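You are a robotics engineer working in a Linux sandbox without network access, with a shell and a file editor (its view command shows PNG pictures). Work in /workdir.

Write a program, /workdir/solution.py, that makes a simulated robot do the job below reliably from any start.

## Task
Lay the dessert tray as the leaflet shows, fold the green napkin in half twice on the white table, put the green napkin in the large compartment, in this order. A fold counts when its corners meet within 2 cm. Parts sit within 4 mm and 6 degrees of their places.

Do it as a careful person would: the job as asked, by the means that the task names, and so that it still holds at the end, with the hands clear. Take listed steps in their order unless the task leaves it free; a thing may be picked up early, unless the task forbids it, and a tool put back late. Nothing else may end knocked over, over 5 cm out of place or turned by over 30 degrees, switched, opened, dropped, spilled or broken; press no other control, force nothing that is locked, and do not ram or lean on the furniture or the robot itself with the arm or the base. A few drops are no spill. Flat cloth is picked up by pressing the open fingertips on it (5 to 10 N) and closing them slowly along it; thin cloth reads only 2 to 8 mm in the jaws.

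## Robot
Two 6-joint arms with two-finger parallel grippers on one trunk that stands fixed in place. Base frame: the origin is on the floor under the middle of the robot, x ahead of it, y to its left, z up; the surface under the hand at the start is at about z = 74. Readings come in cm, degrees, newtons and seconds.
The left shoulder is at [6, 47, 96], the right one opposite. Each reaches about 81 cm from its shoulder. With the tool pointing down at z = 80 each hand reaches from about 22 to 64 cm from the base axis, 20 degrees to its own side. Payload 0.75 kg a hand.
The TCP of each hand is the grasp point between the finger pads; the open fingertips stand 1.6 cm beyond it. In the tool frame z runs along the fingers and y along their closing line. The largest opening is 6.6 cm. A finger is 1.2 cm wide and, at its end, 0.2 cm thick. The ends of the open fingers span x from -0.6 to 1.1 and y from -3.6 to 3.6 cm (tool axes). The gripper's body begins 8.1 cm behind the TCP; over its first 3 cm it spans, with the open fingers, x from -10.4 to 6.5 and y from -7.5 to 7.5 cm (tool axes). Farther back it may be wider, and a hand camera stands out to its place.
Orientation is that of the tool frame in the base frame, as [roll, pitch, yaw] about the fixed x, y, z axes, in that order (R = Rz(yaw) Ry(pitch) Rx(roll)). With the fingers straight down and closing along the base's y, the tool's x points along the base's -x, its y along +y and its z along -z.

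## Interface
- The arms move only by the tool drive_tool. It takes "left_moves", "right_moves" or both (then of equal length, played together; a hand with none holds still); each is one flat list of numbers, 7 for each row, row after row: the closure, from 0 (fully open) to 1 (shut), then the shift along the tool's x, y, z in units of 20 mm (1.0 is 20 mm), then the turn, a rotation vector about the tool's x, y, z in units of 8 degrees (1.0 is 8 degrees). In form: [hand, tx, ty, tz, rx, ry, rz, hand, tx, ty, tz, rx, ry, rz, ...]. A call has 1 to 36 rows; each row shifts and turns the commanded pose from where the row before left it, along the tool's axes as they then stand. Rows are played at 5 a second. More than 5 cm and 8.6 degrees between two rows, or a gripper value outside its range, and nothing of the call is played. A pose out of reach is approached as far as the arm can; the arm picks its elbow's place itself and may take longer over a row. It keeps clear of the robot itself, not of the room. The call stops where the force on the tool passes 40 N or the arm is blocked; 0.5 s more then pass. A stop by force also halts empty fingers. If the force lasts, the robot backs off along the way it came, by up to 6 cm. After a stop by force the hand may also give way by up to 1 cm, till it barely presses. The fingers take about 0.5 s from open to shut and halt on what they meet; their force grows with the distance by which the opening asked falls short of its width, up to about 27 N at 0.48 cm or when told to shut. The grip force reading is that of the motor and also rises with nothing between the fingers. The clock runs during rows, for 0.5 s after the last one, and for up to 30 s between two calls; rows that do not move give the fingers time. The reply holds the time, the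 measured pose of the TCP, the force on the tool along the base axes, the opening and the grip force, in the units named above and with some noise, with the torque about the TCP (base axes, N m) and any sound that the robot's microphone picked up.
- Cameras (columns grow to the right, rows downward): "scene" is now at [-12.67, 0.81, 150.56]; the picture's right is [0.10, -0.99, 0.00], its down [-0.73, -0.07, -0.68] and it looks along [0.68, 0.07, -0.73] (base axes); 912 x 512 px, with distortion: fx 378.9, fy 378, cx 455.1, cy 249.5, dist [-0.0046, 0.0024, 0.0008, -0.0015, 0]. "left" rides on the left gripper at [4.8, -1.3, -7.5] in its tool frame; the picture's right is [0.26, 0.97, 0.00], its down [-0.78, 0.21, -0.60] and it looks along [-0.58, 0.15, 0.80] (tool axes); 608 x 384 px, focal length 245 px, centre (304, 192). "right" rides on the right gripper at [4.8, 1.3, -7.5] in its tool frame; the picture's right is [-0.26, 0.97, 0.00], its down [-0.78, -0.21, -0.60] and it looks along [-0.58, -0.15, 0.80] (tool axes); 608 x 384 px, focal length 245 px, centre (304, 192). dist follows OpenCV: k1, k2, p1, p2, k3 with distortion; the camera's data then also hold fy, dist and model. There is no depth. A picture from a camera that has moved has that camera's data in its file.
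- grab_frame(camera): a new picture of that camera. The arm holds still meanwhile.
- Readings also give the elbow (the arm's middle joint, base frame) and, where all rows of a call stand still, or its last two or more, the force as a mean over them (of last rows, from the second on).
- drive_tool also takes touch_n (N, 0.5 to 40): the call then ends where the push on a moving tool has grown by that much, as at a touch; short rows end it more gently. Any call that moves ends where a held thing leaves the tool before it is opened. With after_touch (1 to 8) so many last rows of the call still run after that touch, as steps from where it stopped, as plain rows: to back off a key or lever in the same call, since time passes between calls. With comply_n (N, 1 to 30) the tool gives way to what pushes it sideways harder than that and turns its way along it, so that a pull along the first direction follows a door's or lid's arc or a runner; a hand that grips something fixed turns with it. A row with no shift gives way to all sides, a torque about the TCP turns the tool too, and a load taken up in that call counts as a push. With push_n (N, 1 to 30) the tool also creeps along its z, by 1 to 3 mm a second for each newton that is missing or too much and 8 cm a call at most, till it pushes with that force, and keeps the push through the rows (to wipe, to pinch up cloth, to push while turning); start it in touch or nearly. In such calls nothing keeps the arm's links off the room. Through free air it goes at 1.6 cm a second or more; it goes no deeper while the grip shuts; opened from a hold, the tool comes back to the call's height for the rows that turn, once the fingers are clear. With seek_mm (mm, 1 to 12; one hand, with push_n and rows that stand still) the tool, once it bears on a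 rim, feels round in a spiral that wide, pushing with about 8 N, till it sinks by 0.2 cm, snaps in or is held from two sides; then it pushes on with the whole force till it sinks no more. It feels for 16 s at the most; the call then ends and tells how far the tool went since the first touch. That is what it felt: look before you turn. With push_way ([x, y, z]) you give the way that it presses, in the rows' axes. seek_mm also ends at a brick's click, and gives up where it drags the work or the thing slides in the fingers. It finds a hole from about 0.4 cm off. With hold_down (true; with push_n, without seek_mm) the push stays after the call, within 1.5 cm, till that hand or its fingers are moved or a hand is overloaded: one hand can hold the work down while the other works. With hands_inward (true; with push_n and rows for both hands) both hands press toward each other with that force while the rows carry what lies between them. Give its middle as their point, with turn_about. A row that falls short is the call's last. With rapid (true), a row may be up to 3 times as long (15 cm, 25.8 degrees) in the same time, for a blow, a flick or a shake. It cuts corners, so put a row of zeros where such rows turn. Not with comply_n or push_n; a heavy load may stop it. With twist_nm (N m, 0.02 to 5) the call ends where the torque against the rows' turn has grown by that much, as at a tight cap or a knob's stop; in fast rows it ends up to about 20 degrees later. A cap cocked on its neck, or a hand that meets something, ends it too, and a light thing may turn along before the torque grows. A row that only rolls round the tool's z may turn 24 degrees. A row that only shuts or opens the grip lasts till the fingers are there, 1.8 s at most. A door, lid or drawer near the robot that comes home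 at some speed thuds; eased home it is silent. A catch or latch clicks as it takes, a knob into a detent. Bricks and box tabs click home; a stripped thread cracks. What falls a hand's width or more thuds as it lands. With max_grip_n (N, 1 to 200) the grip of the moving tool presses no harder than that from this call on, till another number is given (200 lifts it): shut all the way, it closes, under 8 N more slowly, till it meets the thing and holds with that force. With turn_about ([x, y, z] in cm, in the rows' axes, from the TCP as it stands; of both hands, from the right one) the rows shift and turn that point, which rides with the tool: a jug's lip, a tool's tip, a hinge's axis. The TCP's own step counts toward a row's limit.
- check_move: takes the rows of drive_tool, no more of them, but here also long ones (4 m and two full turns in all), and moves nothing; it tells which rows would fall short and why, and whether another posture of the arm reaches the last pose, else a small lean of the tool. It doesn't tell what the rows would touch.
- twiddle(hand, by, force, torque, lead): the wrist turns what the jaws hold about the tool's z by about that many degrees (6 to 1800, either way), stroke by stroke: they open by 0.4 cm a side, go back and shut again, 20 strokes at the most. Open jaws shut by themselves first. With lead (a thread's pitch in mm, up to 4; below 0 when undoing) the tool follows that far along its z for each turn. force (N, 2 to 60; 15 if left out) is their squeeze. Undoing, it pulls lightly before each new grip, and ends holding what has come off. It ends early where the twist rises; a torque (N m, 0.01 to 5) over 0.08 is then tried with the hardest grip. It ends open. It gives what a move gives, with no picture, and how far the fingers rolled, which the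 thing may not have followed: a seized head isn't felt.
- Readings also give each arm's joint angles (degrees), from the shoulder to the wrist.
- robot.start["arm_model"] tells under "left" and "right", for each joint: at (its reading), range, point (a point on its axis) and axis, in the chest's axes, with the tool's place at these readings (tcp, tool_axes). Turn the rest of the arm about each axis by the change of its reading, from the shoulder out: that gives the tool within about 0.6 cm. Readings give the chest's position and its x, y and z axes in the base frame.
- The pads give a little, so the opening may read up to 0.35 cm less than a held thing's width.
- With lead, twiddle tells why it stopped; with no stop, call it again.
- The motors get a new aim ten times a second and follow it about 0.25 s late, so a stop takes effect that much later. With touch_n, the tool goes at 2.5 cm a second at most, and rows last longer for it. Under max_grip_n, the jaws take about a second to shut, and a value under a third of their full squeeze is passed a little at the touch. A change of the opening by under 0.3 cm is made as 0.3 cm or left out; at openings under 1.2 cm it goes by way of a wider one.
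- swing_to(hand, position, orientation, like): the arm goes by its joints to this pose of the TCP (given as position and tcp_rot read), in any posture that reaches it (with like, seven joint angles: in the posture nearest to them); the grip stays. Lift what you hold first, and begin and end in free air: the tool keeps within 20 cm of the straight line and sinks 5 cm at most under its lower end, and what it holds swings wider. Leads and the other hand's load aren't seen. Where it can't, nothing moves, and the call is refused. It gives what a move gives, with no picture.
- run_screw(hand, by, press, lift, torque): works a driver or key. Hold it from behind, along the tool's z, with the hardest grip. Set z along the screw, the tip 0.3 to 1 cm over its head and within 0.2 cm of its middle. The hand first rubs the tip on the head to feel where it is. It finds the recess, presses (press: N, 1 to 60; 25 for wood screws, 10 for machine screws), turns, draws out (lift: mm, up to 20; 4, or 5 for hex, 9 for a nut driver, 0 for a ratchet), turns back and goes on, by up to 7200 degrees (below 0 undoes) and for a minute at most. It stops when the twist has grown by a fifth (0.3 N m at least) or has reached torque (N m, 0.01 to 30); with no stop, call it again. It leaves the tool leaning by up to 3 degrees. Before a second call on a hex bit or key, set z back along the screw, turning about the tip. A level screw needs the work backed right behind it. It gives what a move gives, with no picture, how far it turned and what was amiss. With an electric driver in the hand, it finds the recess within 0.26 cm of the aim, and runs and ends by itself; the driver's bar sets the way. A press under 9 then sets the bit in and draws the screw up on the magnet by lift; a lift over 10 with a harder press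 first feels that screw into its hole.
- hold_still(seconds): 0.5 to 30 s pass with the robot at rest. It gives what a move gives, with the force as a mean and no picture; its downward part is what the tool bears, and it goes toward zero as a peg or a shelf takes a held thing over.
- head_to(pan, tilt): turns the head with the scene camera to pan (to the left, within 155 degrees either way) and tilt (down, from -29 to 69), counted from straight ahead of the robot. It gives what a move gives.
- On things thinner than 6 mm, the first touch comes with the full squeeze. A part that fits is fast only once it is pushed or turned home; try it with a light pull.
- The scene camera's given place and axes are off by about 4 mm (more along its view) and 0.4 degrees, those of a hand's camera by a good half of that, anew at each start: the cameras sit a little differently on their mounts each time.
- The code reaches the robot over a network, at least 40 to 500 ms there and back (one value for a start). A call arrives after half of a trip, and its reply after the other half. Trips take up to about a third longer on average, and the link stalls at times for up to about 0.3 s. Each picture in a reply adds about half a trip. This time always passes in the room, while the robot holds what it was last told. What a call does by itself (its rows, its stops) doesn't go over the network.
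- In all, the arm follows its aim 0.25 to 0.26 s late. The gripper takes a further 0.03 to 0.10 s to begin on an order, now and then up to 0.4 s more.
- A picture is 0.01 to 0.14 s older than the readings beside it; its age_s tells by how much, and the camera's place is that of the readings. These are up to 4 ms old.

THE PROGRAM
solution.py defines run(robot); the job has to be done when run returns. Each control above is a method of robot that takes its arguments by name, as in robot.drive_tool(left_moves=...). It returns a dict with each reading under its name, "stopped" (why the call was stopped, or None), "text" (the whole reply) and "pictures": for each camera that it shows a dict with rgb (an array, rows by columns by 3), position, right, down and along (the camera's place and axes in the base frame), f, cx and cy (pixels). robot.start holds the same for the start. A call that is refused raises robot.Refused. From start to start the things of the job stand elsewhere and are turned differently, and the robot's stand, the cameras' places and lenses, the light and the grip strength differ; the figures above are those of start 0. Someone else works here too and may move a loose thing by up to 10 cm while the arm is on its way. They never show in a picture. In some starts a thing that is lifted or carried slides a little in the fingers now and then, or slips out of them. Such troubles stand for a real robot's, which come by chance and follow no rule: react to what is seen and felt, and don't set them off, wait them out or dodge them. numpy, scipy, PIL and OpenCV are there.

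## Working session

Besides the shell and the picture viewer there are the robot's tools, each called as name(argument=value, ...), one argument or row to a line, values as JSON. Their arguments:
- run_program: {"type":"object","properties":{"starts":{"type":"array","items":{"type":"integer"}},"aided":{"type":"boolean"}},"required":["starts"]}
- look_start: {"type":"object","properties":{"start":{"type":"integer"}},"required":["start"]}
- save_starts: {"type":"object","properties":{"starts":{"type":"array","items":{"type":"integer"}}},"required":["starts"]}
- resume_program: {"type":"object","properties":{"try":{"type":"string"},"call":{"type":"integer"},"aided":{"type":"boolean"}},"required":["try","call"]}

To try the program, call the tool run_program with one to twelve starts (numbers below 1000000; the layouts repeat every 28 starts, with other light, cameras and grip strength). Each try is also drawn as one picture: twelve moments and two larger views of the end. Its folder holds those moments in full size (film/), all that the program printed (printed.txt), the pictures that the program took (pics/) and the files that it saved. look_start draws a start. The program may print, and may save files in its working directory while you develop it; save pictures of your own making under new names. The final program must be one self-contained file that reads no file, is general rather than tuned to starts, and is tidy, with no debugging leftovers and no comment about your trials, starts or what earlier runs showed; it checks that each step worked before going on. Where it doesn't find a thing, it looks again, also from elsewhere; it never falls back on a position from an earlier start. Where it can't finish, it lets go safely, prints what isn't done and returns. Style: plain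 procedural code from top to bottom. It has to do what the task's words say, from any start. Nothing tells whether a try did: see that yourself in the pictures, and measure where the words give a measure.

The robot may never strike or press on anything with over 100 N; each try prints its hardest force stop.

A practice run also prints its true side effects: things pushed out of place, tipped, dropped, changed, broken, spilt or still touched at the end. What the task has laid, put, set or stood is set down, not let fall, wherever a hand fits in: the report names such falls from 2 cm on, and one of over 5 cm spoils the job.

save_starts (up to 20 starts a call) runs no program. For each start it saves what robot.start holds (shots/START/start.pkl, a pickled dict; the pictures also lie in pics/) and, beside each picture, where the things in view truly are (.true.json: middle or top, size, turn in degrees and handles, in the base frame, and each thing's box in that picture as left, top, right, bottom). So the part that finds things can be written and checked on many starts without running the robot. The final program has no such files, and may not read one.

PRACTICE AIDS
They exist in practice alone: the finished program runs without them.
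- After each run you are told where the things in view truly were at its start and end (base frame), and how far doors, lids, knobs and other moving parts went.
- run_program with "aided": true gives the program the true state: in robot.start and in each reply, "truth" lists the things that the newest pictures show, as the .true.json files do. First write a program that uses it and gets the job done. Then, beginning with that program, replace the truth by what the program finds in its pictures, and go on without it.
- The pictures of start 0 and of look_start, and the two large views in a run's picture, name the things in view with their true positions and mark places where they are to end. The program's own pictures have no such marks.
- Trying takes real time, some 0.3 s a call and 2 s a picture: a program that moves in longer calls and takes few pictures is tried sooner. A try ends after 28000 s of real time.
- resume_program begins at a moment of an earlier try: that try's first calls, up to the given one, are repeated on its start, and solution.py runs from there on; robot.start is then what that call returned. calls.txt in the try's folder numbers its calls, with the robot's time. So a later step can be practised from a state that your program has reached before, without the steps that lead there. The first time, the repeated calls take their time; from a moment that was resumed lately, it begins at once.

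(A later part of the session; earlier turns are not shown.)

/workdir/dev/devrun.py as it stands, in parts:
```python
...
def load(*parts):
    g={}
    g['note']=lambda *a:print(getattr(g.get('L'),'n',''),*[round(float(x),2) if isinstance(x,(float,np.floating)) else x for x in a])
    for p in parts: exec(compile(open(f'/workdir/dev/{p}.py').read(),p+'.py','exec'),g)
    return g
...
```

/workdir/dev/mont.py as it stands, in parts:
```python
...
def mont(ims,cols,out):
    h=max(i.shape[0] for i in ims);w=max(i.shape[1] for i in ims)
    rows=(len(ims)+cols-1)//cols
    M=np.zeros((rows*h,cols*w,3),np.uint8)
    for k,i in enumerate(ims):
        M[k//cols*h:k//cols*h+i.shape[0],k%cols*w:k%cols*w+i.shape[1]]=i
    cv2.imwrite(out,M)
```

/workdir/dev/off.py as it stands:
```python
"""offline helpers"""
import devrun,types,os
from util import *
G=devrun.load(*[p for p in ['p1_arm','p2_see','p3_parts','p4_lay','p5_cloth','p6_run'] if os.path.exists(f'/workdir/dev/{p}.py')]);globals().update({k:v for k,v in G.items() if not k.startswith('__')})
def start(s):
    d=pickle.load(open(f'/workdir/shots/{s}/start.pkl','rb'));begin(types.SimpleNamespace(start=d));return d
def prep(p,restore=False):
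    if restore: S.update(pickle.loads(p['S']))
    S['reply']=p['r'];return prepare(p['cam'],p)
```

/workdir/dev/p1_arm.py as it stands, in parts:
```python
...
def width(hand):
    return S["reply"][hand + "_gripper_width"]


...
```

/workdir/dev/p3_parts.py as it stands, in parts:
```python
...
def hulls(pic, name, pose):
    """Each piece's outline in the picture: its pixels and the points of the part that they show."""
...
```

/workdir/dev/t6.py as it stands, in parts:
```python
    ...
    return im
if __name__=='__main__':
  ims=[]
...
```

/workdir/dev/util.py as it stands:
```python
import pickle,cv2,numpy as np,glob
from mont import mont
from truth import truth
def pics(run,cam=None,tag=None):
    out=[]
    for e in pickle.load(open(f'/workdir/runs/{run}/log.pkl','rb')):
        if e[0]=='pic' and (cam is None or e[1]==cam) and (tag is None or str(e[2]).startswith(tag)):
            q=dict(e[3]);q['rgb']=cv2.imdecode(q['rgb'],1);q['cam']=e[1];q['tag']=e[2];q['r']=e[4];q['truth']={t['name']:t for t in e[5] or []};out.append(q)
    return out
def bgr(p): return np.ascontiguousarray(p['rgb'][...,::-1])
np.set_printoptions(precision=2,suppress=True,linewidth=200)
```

```bash
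cd /workdir/runs; cut -c1-170 007_start2/out.txt | head -150
```

```text
28 [ 37.97 -40.94 177.81] 22.25 [65.  1.  6.] {'scene': array([ 0.44, -0.64, -0.49,  0.22,  0.36, -0.28]), 'left': array([-0.83, -0.04, -0.03,  0.69, -2.21,  2.92, -0.48,
28 PLAN mousse glass right (0, 0) 270 [ 45.29 -32.7   74.5 ] 0.5
32 locate mousse glass [-0.01  0.18 -0.06] 0.9
35 locate mousse glass [ 0.01 -0.06 -0.11] 0.89
38 locate mousse glass [-0.04 -0.   -0.05] 0.93
38 grasp off [-0.07  0.01  0.02]
40 width 5.42
45 held [ 0.   -0.04  0.04] [-0.    0.13  0.  ] 1.0 (37, array([0.03, 0.03, 0.06]))
45 put 1.3 [-0.12 -0.03 -1.31] [-0.38  0.39  0.3 ]
46 rest [ 0.04 -0.03  0.01]
47 held [-0.01  0.01  0.01] [ 0.   -0.06  0.  ] 1.0 (32, array([0.03, 0.03, 0.08]))
47 put 0.8 [ 0.03 -0.05 -0.49] [0.2  0.03 0.03]
48 rest [-0.   -0.03 -0.02]
49 held [-0.01 -0.    0.  ] [ 0.   -0.07  0.  ] 1.0 (32, array([0.09, 0.02, 0.08]))
49 put 0.8 [-0.04 -0.03 -0.02] [-0.02  0.04 -0.04]
50 rest [-0.01 -0.01  0.03]
51 held [-0.01  0.    0.  ] [ 0.   -0.04 -0.  ] 0.96 (34, array([0.1 , 0.03, 0.07]))
51 put -0.1 [-0.01 -0.02 -0.86] [ 0.01  0.   -0.07]
52 rest [-0.12 -0.04 -0.09]
55 locate mousse glass [ 0.17  0.03 -0.04] 0.82
55 sits mousse glass [ 0.17  0.03 -0.04] [  0.  -0. -75.] in tray [-7.16 -8.56  0.46] (42, array([ 0.05, -0.03,  0.01]))
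55 PLAN cherry right (0, 0) 255 [ 45.45 -32.66  79.81] 3.08
58 locate cherry [ 0.05  0.09 -0.02] 0.71
64 locate cherry [-0.01  0.01 -0.04] 0.95
67 locate cherry [-0.01 -0.06 -0.05] 1.0
67 grasp off [ 0.    0.01 -0.01]
69 width 2.14
74 held [ 0.1  -0.01  0.03] [-0.   -0.03 -0.  ] 0.61 (80, array([ 0.01, -0.01,  0.05]))
74 put 1.3 [-0.2   0.35 -1.25] [-0.42  0.53 -0.22]
79 rest [-0.13 -0.01 -0.07]
80 held [ 0.01 -0.   -0.  ] [-0.    0.01  0.  ] 0.64 (67, array([0.02, 0.08, 0.02]))
80 put 0.8 [-0.13 -0.1  -0.53] [ 0.14  0.18 -0.67]
83 rest [-0.    0.03  0.05]
84 held [ 0.01 -0.01  0.  ] [0.   0.03 0.  ] 0.56 (66, array([0.04, 0.09, 0.01]))
84 put 0.8 [0.   0.03 0.06] [ 0.07 -0.17  0.48]
85 rest [ 0.04 -0.01  0.06]
86 held [-0.01  0.   -0.  ] [0.   0.02 0.  ] 0.64 (69, array([0.  , 0.07, 0.03]))
86 put -0.1 [ 0.06 -0.   -0.84] [-0.09 -0.18  0.05]
87 rest [-0.1   0.08 -0.34]
92 PLAN cherry right (0, 0) 255 [ 45.45 -32.66  79.81] 5.52
97 PLAN cherry right (0, 0) 255 [ 45.45 -32.66  79.81] 5.52
100 locate cherry [ 0.26  0.03 -0.  ] 0.46
107 PLAN cherry right (0, 0) 285 [ 45.45 -32.66  79.81] 5.52
112 PLAN cherry right (0, 0) 285 [ 45.45 -32.66  79.81] 5.52
117 PLAN cherry right (0, 0) 285 [ 45.45 -32.66  79.81] 5.52
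122 PLAN cherry right (0, 0) 285 [ 45.45 -32.66  79.81] 5.52
127 PLAN cherry right (0, 0) 285 [ 45.45 -32.66  79.81] 5.52
132 PLAN cherry right (0, 0) 285 [ 45.45 -32.66  79.81] 5.52
137 PLAN cherry right (0, 0) 285 [ 45.45 -32.66  79.81] 5.52
UNFINISHED the cherry is not in its place
142 PLAN cream jug right (0, 0) 345 [ 37.79 -32.41  74.5 ] 0.66
145 locate cream jug [-0.05  0.11 -0.02] 0.79
145 spout 20.0 True
145 PLAN cream jug right (0, 0) 345 [ 37.79 -32.41  74.5 ] 0.67
148 locate cream jug [-0.04 -0.06 -0.03] 0.65
148 spout 20.0 True
153 locate cream jug [ 0.05 -0.03 -0.09] 0.55
153 spout 20.0 True
156 locate cream jug [ 0.05 -0.05 -0.13] 0.46
156 spout 20.0 True
156 grasp off [ 0.11  0.12 -0.12]
158 width 3.94
163 spout 0.33 True
163 held [-0.09 -0.05  0.01] [ 0.   -0.01 -0.33] 0.34 (45, array([0.06, 0.14, 0.07]))
163 put 1.3 [-0.05 -0.07 -1.12] [-0.23 -0.14 -0.19]
167 rest [ 0.05 -0.01 -0.01]
168 spout -0.04 True
168 held [-0.02 -0.01  0.02] [-0.   -0.01  0.04] 0.38 (35, array([0.07, 0.13, 0.08]))
168 put 0.8 [ 0.06  0.01 -0.5 ] [-0.1  -0.08 -0.19]
173 rest [-0.    0.   -0.07]
174 spout -0.54 True
174 held [-0.01  0.    0.02] [-0.   -0.02  0.54] 0.4 (32, array([0.07, 0.15, 0.06]))
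174 put 0.8 [ 0.01 -0.01 -0.03] [ 0.15 -0.28  0.81]
175 rest [-0.05  0.    0.04]
176 spout 0.96 True
176 held [-0.02 -0.    0.01] [ 0.01 -0.   -0.96] 0.43 (32, array([0.01, 0.17, 0.06]))
176 put -0.1 [ 0.02 -0.04 -0.84] [ 0.04  0.34 -1.19]
177 rest [-0.01 -0.13 -0.11]
180 locate cream jug [-0.47  0.48 -0.5 ] 0.42
180 spout 30.0 False
180 sits cream jug [-0.47  0.48 -0.5 ] [   0.     -0.   -177.81] in tray [ 0.98 -8.98 -0.  ] (87, array([0.05, 0.07, 0.06]))
180 PLAN cream jug right (0, 0) 345 [ 37.79 -32.41  74.5 ] 1.47
183 locate cream jug [ 0.72 -0.58  0.05] 0.74
183 spout 147.96 False
183 PLAN cream jug right (0, 0) 0 [ 37.79 -32.41  74.5 ] 1.88
186 locate cream jug [-0.33  0.17 -0.04] 0.39
186 spout 179.0 True
186 PLAN cream jug right (0, 0) 345 [ 37.79 -32.41  74.5 ] 1.48
189 locate cream jug [-0.39  0.29 -0.02] 0.35
189 spout 32.0 False
189 PLAN cream jug right (0, 0) 345 [ 37.79 -32.41  74.5 ] 1.47
192 locate cream jug [ 0.72 -0.46  0.05] 0.7
192 spout 149.21 False
192 PLAN cream jug right (0, 0) 0 [ 37.79 -32.41  74.5 ] 1.88
195 locate cream jug [-0.68  0.48 -0.04] 0.32
195 spout 31.0 True
197 PLAN cream jug right (0, 0) 345 [ 37.79 -32.41  74.5 ] 1.45
200 locate cream jug [-0.35  0.28  0.05] 0.68
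200 spout 151.29 False
200 PLAN cream jug right (0, 0) 0 [ 37.79 -32.41  74.5 ] 1.88
203 locate cream jug [-0.71  0.57 -0.05] 0.35
203 spout 28.0 True
203 PLAN cream jug right (0, 0) 345 [ 37.79 -32.41  74.5 ] 1.47
206 locate cream jug [ 0.76 -0.5   0.03] 0.63
206 spout 172.86 False
UNFINISHED the cream jug is not in its place
206 PLAN jug lid right (10, 0) 30 [ 38.06 -32.41  78.33] 1.42
209 locate jug lid [-0.09  0.12 -0.04] 1.0
215 locate jug lid [ 0.02 -0.02 -0.09] 1.0
221 locate jug lid [-0.02 -0.02 -0.06] 1.0
221 grasp off [-0.06 -0.01  0.02]
223 width 1.4
228 held [-0.07 -0.03 -0.03] [ 0.   -0.02  0.  ] 0.85 (53, array([0.1 , 0.12, 0.07]))
228 put 1.3 [-0.06  0.04 -1.1 ] [-0.02  0.07 -0.36]
232 rest [ 0.02 -0.01  0.01]
233 held [-0.05 -0.02  0.04] [ 0.   -0.14 -0.  ] 0.87 (55, array([0.07, 0.13, 0.03]))
233 put 0.8 [ 0.06 -0.05 -0.42] [-0.41 -0.12  0.52]
234 rest [ 0.02 -0.04 -0.03]
235 held [ 0.05 -0.03 -0.  ] [ 0.   0.1 -0. ] 0.66 (50, array([0.07, 0.09, 0.06]))
235 put 0.8 [-0.01 -0.02 -0.06] [ 0.31  0.17 -0.04]
236 rest [ 0.01 -0.06 -0.03]
237 held [-0.03  0.01  0.02] [ 0.   -0.01 -0.  ] 0.76 (53, array([0.04, 0.11, 0.02]))
237 put -0.1 [ 0.04 -0.13 -0.89] [-0.08  0.17 -0.06]
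238 rest [-0.08 -0.09 -0.48]
241 locate jug lid [-0.3   0.22  0.03] 0.88
241 sits jug lid [-0.3   0.22  0.03] [ -0.  -0. -75.] in tray [ 0.54 -8.73  4.36] (89, array([0.06, 0.06, 0.02]))
241 PLAN jug lid right (0, 0) 285 [ 38.06 -32.41  78.33] 0.25
244 locate jug lid [ 0.21 -0.2   0.03] 0.77
247 locate jug lid [-0.02 -0.06  0.05] 0.61
251 locate jug lid [0.03 0.02 0.05] 0.59
251 grasp off [-0.   -0.04  0.04]
253 width 1.4
258 held [-0.12 -0.08 -0.07] [ 0.   -0.24  0.  ] 0.53 (50, array([0.11, 0.05, 0.04]))
258 put 1.3 [-0.11  0.05 -0.89] [-0.04  0.1   0.44]
261 rest [-0.02  0.    0.  ]
262 held [ 0.11  0.05 -0.05] [ 0.   -0.09 -0.  ] 0.58 (50, array([0.09, 0.05, 0.03]))
262 put 0.8 [ 0.16  0.02 -0.55] [ 0.   -0.1  -0.26]
267 rest [-0.11  0.07  0.02]
268 held [-0.22 -0.01 -0.01] [ 0.   -0.04  0.  ] 0.45 (45, array([0.03, 0.04, 0.04]))
268 put 0.8 [-0.29 -0.02  0.  ] [-0.13  0.09  0.28]
269 rest [-0.03 -0.06 -0.01]
270 held [-0.01  0.   -0.02] [ 0.    0.02 -0.  ] 0.48 (43, array([0.05, 0.04, 0.04]))
270 put -0.1 [-0.06 -0.1  -0.94] [-0.07  0.28  0.09]
271 rest [-0.15 -0.13 -0.81]
274 locate jug lid [0.   0.07 0.03] 0.79
274 sits jug lid [0.   0.07 0.03] [ -0.   0. -75.] in tray [ 0.23 -8.6   4.37] (65, array([ 0.09, -0.06,  0.03]))
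274 PLAN macaron right (10, 0) 45 [ 30.9  -32.15  74.5 ] 3.65
277 locate macaron [-0.19  0.02 -0.05] 0.94
283 locate macaron [-0.03 -0.01 -0.13] 0.94
286 locate macaron [ 0.04 -0.05 -0.05] 1.0
```

```bash
cd /workdir/runs; grep -h -e STOP 007_start*/out.txt | cut -c1-150 | awk '{$2="";print}' | sed 's/[0-9.-]\+/N/g' | sort | uniq -c; grep -e UNFIN -e RESULT -e real 007_start*/out.txt | cut -c5-120
cd ../dev; cat > v.py <<'E'
"""v.py run n1 n2 ... : pictures with the program's beliefs; flag z = zoom"""
from off import *
import sys
def draw(raw):
    q=prep(raw,True);im=np.uint8(np.clip(q['rgb'][...,::-1]*210,0,255)).copy()
    for n,pose in S.get('parts',{}).items():
        for h,_ in hulls(q,n,pose):
            if h.min()>-5000: cv2.polylines(im,[np.int32(h*8)],True,(0,255,0),1,cv2.LINE_AA,3)
    cs,_=cv2.findContours(np.uint8(q['fingers']>0),cv2.RETR_LIST,cv2.CHAIN_APPROX_NONE);cv2.drawContours(im,cs,-1,(0,0,255),1)
    if q['camera']=='scene': im=im[70:454,150:758].copy()
    return cv2.putText(im,f"{raw['n']} {raw['who'].split('>')[-2]}",(5,20),0,.6,(0,255,255),2)
if __name__=='__main__':
    ims=[]
    for a in sys.argv[1:]:
        if '_' in a: P={p['n']:p for p in pics(a)};continue
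        ims.append(draw(P[min(k for k in P if k>=int(a))]))
    mont(ims,3 if len(ims)!=4 else 2,'a.png')
E
python v.py 007_start2 47 84 90 156 168 180 183 186 268
```

```text
      3 STOP  pick>grip>set_jaws>drive stopped in row N (right hand): the force on the tool passed its limit at N N (the readings are from after the sto
     38 STOP  pick>settle>follow>drive stopped in row N (right hand): the force on the tool passed its limit at N N (the readings are from after the sto
start11/out.txt:UNFINISHED the cherry is not in its place
start11/out.txt:UNFINISHED the cream jug is not in its place
start11/out.txt:UNFINISHED the jug lid is not in its place
start11/out.txt:UNFINISHED the small spoon is not in its place
start11/out.txt:RESULT mousse glass [-7.05 -8.38] [74.6, 81.0] 150.0 0
start11/out.txt:RESULT cherry [-7.15 -8.48] [80.1, 82.1] -14.0 0
start11/out.txt:RESULT cream jug [-18.52 -18.38] [74.0, 79.0] 50.0 0
start11/out.txt:RESULT jug lid [-18.52 -18.28] [78.2, 80.9] 28.0 0
start11/out.txt:RESULT macaron [ 7.45 -8.43] [74.6, 76.5] -15.0 0
start11/out.txt:RESULT small spoon [ -0.65 -14.39] [74.6, 75.7] 4.0 0
start11/out.txt:real 1250
start12/out.txt:UNFINISHED the cream jug is not in its place
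start12/out.txt:UNFINISHED the small spoon is not in its place
start12/out.txt:RESULT mousse glass [-6.86 -8.57] [74.6, 81.0] 37.0 0
start12/out.txt:RESULT cherry [-6.86 -8.67] [80.1, 82.1] 140.0 0
start12/out.txt:RESULT cream jug [ 0.54 -8.38] [74.6, 79.6] -2.0 0
start12/out.txt:RESULT jug lid [ 0.64 -8.38] [78.8, 81.5] -112.0 0
start12/out.txt:RESULT macaron [ 7.36 -8.53] [74.6, 76.5] -113.0 0
start12/out.txt:RESULT small spoon [48.29 20.56] [74.0, 75.1] -42.0 0
start12/out.txt:real 824
start2/out.txt:UNFINISHED the cherry is not in its place
start2/out.txt:UNFINISHED the cream jug is not in its place
start2/out.txt:UNFINISHED no hand can bring the small spoon to its place
start2/out.txt:RESULT mousse glass [-7.   -8.65] [74.6, 81.0] 122.0 0
start2/out.txt:RESULT cherry [-7.3  -8.66] [80.1, 82.1] 147.0 0
start2/out.txt:RESULT cream jug [ 0.5  -8.59] [74.6, 79.6] 0.0 0
start2/out.txt:RESULT jug lid [ 0.5  -8.59] [78.8, 81.5] 77.0 0
start2/out.txt:RESULT macaron [ 7.41 -8.65] [74.6, 76.5] 108.0 0
start2/out.txt:RESULT small spoon [ -0.57 -15.33] [74.6, 75.7] 0.0 0
start2/out.txt:real 752
```

View /workdir/dev/a.png

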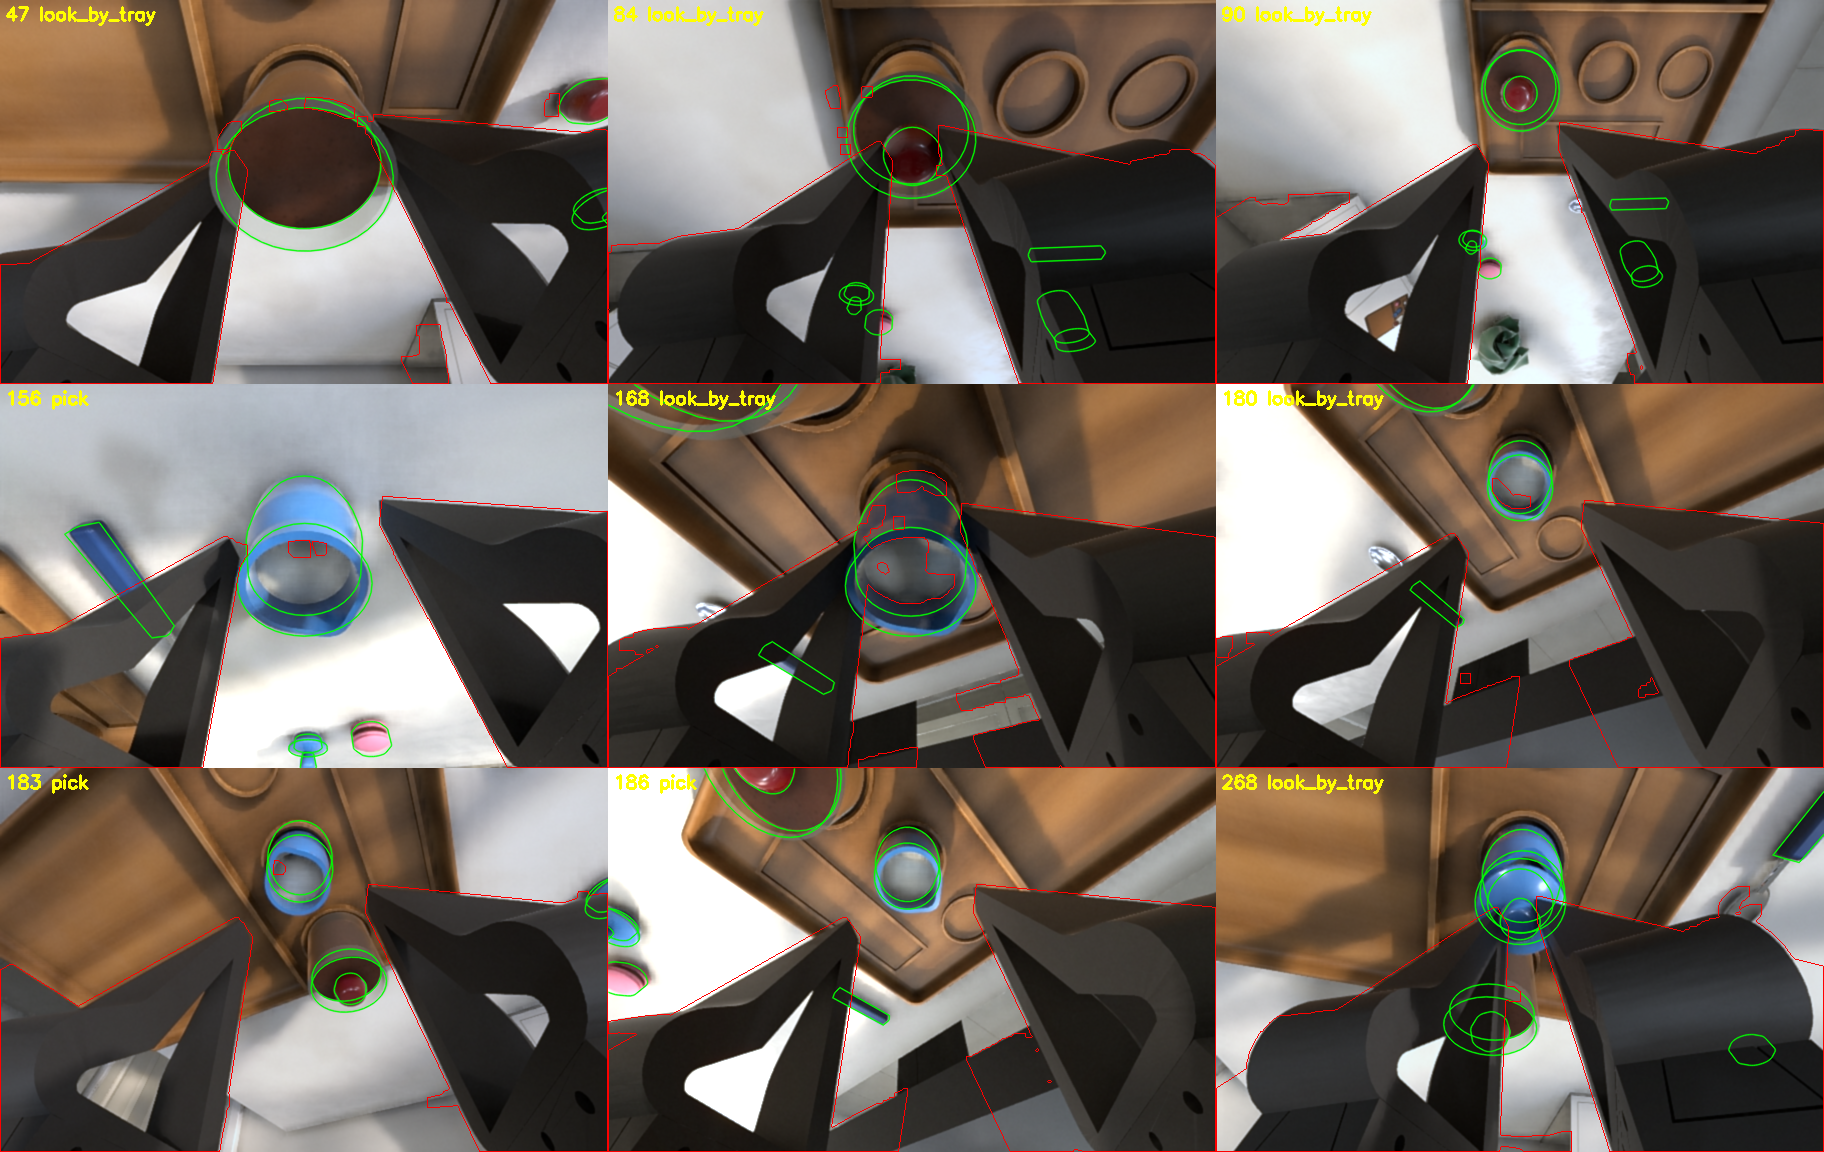

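```bash
cd /workdir/runs; grep -A22 -m1 'PLAN small' 007_start2/out.txt | cut -c1-130; grep -A14 -m1 'PLAN small' 007_start12/out.txt | cut -c1-130;  grep -A14 -m1 'PLAN cream' 007_start11/out.txt | cut -c1-130; grep -h -e 'grasp off' -e width 007_start1*/out.txt | paste - - | cut -c1-80
```

```text
313 PLAN small spoon right (0, 0) 105 [ 38.54 -25.95  74.5 ] 1.08
316 locate small spoon [-0.05 -0.02 -0.02] 0.68
319 locate small spoon [-0.06 -0.11 -0.01] 0.87
  STOP 322 pick>settle>follow>drive stopped in row 4 (right hand): the force on the tool passed its limit at 40 N (the readings ar
323 locate small spoon [0.21 0.32 0.  ] 0.83
  STOP 326 pick>settle>follow>drive stopped in row 4 (right hand): the force on the tool passed its limit at 40 N (the readings ar
326 grasp off [-0.22 -0.34 -0.78]
328 width 0.0
330 PLAN small spoon right (0, 0) 105 [ 38.54 -25.95  74.5 ] 1.07
333 locate small spoon [ 0.18  0.51 -0.02] 0.81
336 locate small spoon [-0.06 -0.1  -0.01] 0.81
  STOP 339 pick>settle>follow>drive stopped in row 4 (right hand): the force on the tool passed its limit at 40 N (the readings ar
340 locate small spoon [0.13 0.26 0.  ] 0.73
  STOP 343 pick>settle>follow>drive stopped in row 4 (right hand): the force on the tool passed its limit at 40 N (the readings ar
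343 grasp off [-0.2  -0.34 -0.78]
345 width 0.0
347 PLAN small spoon right (0, 0) 105 [ 38.54 -25.95  74.5 ] 1.06
350 locate small spoon [ 1.09  0.76 -0.01] 0.88
350 PLAN small spoon right (0, 0) 105 [ 38.54 -25.95  74.5 ] 1.03
353 locate small spoon [ 0.04  0.15 -0.02] 0.54
359 locate small spoon [-0.05 -0.23 -0.02] 0.72
  STOP 363 pick>settle>follow>drive stopped in row 4 (right hand): the force on the tool passed its limit at 40 N (the readings ar
364 locate small spoon [0.1  0.12 0.  ] 0.85
333 PLAN small spoon right (0, 0) 300 [ 63.44 -45.26  74.5 ] 3.14
336 locate small spoon [-0.43 -0.02 -0.03] 0.92
342 locate small spoon [ 0.02  0.03 -0.03] 0.97
348 locate small spoon [ 0.05  0.36 -0.03] 1.0
  STOP 350 pick>settle>follow>drive stopped in row 2 (right hand): the force on the tool passed its limit at 40 N (the readings ar
350 grasp off [-0.12  0.06 -0.8 ]
352 width 0.0
354 PLAN small spoon right (0, 0) 300 [ 63.44 -45.26  74.5 ] 3.15
357 locate small spoon [ 0.09  0.84 -0.03] 0.94
363 locate small spoon [ 0.04  0.04 -0.02] 0.97
369 locate small spoon [ 0.03 -0.04 -0.03] 0.97
  STOP 370 pick>settle>follow>drive stopped in row 2 (right hand): the force on the tool passed its limit at 42 N (the readings ar
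370 grasp off [-0.08  0.49 -0.9 ]
372 width 0.0
374 PLAN small spoon right (0, 0) 300 [ 63.44 -45.26  74.5 ] 3.23
235 PLAN cream jug right (0, 0) 0 [ 40.48 -26.94  74.5 ] 0.36
238 locate cream jug [ 0.28  0.11 -0.02] 0.61
238 spout 317.0 True
238 PLAN cream jug right (0, 0) 0 [ 40.48 -26.94  74.5 ] 0.36
241 locate cream jug [-0.07 -0.11 -0.01] 0.61
241 spout 324.0 True
246 locate cream jug [ 0.02  0.01 -0.02] 0.52
246 spout 324.0 True
249 locate cream jug [-0.04  0.01 -0.11] 0.26
249 spout 324.0 True
252 PLAN cream jug right (0, 0) 0 [ 40.48 -26.94  74.5 ] 0.36
255 locate cream jug [ 0.28  0.14 -0.01] 0.57
255 spout 316.0 True
255 PLAN cream jug right (0, 0) 0 [ 40.48 -26.94  74.5 ] 0.36
258 locate cream jug [-0.11 -0.06 -0.02] 0.59
39 grasp off [-0.05  0.13 -0.02]	41 width 5.41
74 grasp off [0.05 0.17 0.1 ]	76 width 5.41
109 grasp off [-0.02 -0.02 -0.12]	111 width 2.16
138 grasp off [-0.04 -0.05 -0.06]	140 width 2.16
174 grasp off [-0.14 -0.01  0.06]	176 width 2.13
328 grasp off [-0.06  0.09  0.01]	330 width 1.41
357 grasp off [-0.01 -0.04 -0.04]	359 width 1.41
384 grasp off [-0.02  0.03  0.02]	386 width 1.41
411 grasp off [0.02 0.05 0.  ]	413 width 1.41
439 grasp off [-0.05  0.02  0.08]	441 width 1.41
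469 grasp off [ 0.12 -0.03  0.02]	471 width 1.41
492 grasp off [-0.05 -0.04 -0.01]	494 width 1.41
517 grasp off [-0.03 -0.11 -0.05]	519 width 1.41
544 grasp off [0.06 0.04 0.11]	546 width 1.41
570 grasp off [-0.08 -0.06  0.09]	572 width 1.41
599 grasp off [-0.13  0.1  -0.05]	601 width 3.3
636 grasp off [0.02 0.06 0.02]	638 width 3.3
674 grasp off [ 0.01  0.01 -0.13]	676 width 1.1
708 grasp off [-0.54 -0.1  -1.05]	710 width 0.0
724 grasp off [-0.2  -0.04 -0.95]	726 width 0.0
740 grasp off [-0.11  0.06 -0.98]	742 width 0.0
755 grasp off [-0.3   0.   -0.99]	757 width 0.0
770 grasp off [-0.37 -0.02 -0.99]	772 width 0.0
785 grasp off [-0.23 -0.03 -0.99]	787 width 0.0
800 grasp off [-0.38 -0.04 -1.04]	802 width 0.0
816 grasp off [-0.17 -0.1  -1.  ]	818 width 0.0
831 grasp off [-0.21 -0.08 -1.04]	833 width 0.0
43 grasp off [-0.03  0.06  0.19]	45 width 5.43
80 grasp off [0.05 0.03 0.05]	82 width 2.13
126 grasp off [ 0.12 -0.15  0.04]	128 width 3.96
168 grasp off [-0.1   0.04  0.01]	170 width 3.96
230 grasp off [ 0.07  0.03 -0.1 ]	232 width 1.41
268 grasp off [-0.12  0.03  0.15]	270 width 1.41
304 grasp off [ 0.07 -0.07 -0.02]	306 width 3.3
350 grasp off [-0.12  0.06 -0.8 ]	352 width 0.0
370 grasp off [-0.08  0.49 -0.9 ]	372 width 0.0
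390 grasp off [ 0.07  0.06 -0.93]	392 width 0.0
413 grasp off [ 0.25  0.38 -0.94]	415 width 0.0
436 grasp off [ 0.27  0.45 -0.97]	438 width 0.07
459 grasp off [-0.36 -0.3  -0.97]	461 width 0.0
482 grasp off [ 0.27  0.33 -0.99]	484 width 0.0
502 grasp off [ 0.03  0.16 -1.  ]	504 width 0.0
522 grasp off [-0.02  0.24 -0.99]	524 width 0.0
545 grasp off [ 0.17  0.45 -0.98]	547 width 0.0
```

```bash
cd /workdir/dev; cat > lg.py <<'E'
"""lg.py run a b: calls"""
from off import *
import sys
run,a,b=sys.argv[1],int(sys.argv[2]),int(sys.argv[3])
for e in pickle.load(open(f'/workdir/runs/{run}/log.pkl','rb')):
    if e[0]=='pic':
        if e[3]['n']<=b: S.update(pickle.loads(e[3]['S']))
        continue
    if a<=e[4]<=b:
        S['reply']=r=e[3]
        for h in SIDE:
            if h+'_moves' in e[1]:
                m=np.reshape(e[1][h+'_moves'],(-1,7));print(e[4],e[2].replace('>follow>drive','')[-22:],h[0],len(m),'cmd',tcp(h)[1]@m[:,1:4].sum(0)*2,'tcp',tcp(h)[0],'F',np.round(r[h+'_force']).astype(int),'w',r[h+'_gripper_width'],r[h+'_grip_force'],(r['stopped'] or '')[:25])
E
python lg.py 007_start2 317 328; python lg.py 007_start12 340 352;python v.py 007_start2 323 007_start12 348 007_start11 674 249 685 238
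```

```text
317 pick>move r 9 cmd [-0.02  0.21 -7.05] tcp [ 31.64 -16.79  78.03] F [4 4 5] w 3.04 0.1 
318 pick>settle r 4 cmd [-0.22 -0.2  -0.56] tcp [ 31.39 -17.06  77.44] F [2 3 4] w 3.04 0.0 
320 pick>move r 3 cmd [-0.05 -0.02 -1.43] tcp [ 31.41 -17.09  76.48] F [ 0  0 16] w 3.01 0.1 
321 pick>settle r 4 cmd [-0.01  0.02 -0.75] tcp [ 31.51 -16.97  76.46] F [-5 -6 29] w 3.04 0.2 
322 pick>settle r 4 cmd [-0.13 -0.13 -0.76] tcp [ 31.55 -16.88  76.48] F [-2 -1  5] w 3.07 1.0 stopped in row 4 (right h
324 pick>settle r 4 cmd [ 0.01  0.17 -1.19] tcp [ 31.76 -16.63  76.48] F [-12 -14  20] w 3.13 2.8 
325 pick>settle r 4 cmd [-0.11 -0.3  -0.77] tcp [ 31.87 -16.57  76.47] F [-11 -14  32] w 3.13 3.3 
326 pick>settle r 4 cmd [-0.83 -0.53 -1.04] tcp [ 31.85 -16.52  76.5 ] F [-2 -2  4] w 3.04 0.7 stopped in row 4 (right h
327 ck>grip>set_jaws>drive r 1 cmd [0. 0. 0.] tcp [ 31.9  -16.53  76.52] F [4 4 0] w 0.0 25.7 
328 lay>pick>grip>drive r 2 cmd [0. 0. 0.] tcp [ 31.9  -16.54  76.51] F [4 4 0] w 0.0 25.8 
340 pick>settle r 4 cmd [0.8  0.32 1.77] tcp [28.63 -2.28 77.25] F [ 4 10 -4] w 3.01 0.0 
341 pick>settle r 4 cmd [-0.37  0.28  0.2 ] tcp [28.37 -2.17 77.29] F [ 7 13 -4] w 3.01 0.0 
343 pick>move r 3 cmd [ 0.1   0.02 -2.56] tcp [28.69 -2.03 76.49] F [ -7 -13   5] w 3.01 0.1 
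344 pick>settle r 4 cmd [-0.39  0.08 -0.81] tcp [28.77 -1.58 76.47] F [ -6 -18  13] w 3.08 2.4 
345 pick>settle r 4 cmd [-0.44 -1.   -1.18] tcp [28.79 -1.61 76.46] F [ 4  4 20] w 2.99 0.1 
346 pick>settle r 4 cmd [-0.55 -0.45 -0.76] tcp [28.74 -1.7  76.46] F [ 4  3 21] w 2.9 0.1 
347 pick>settle r 4 cmd [-0.21 -0.34 -0.77] tcp [28.69 -1.74 76.44] F [ 6  7 30] w 2.95 0.1 
349 pick>settle r 4 cmd [ 0.01  0.56 -0.41] tcp [28.66 -1.69 76.44] F [ -5 -20  34] w 2.97 0.0 
350 pick>settle r 4 cmd [-0.35 -0.33 -1.15] tcp [28.67 -1.66 76.46] F [2 5 2] w 3.01 0.2 stopped in row 2 (right h
351 ck>grip>set_jaws>drive r 1 cmd [0. 0. 0.] tcp [28.66 -1.69 76.47] F [-2 -6  0] w 0.0 2.4 
352 lay>pick>grip>drive r 2 cmd [0. 0. 0.] tcp [28.66 -1.69 76.47] F [-2 -5 -1] w 0.0 2.5 
```

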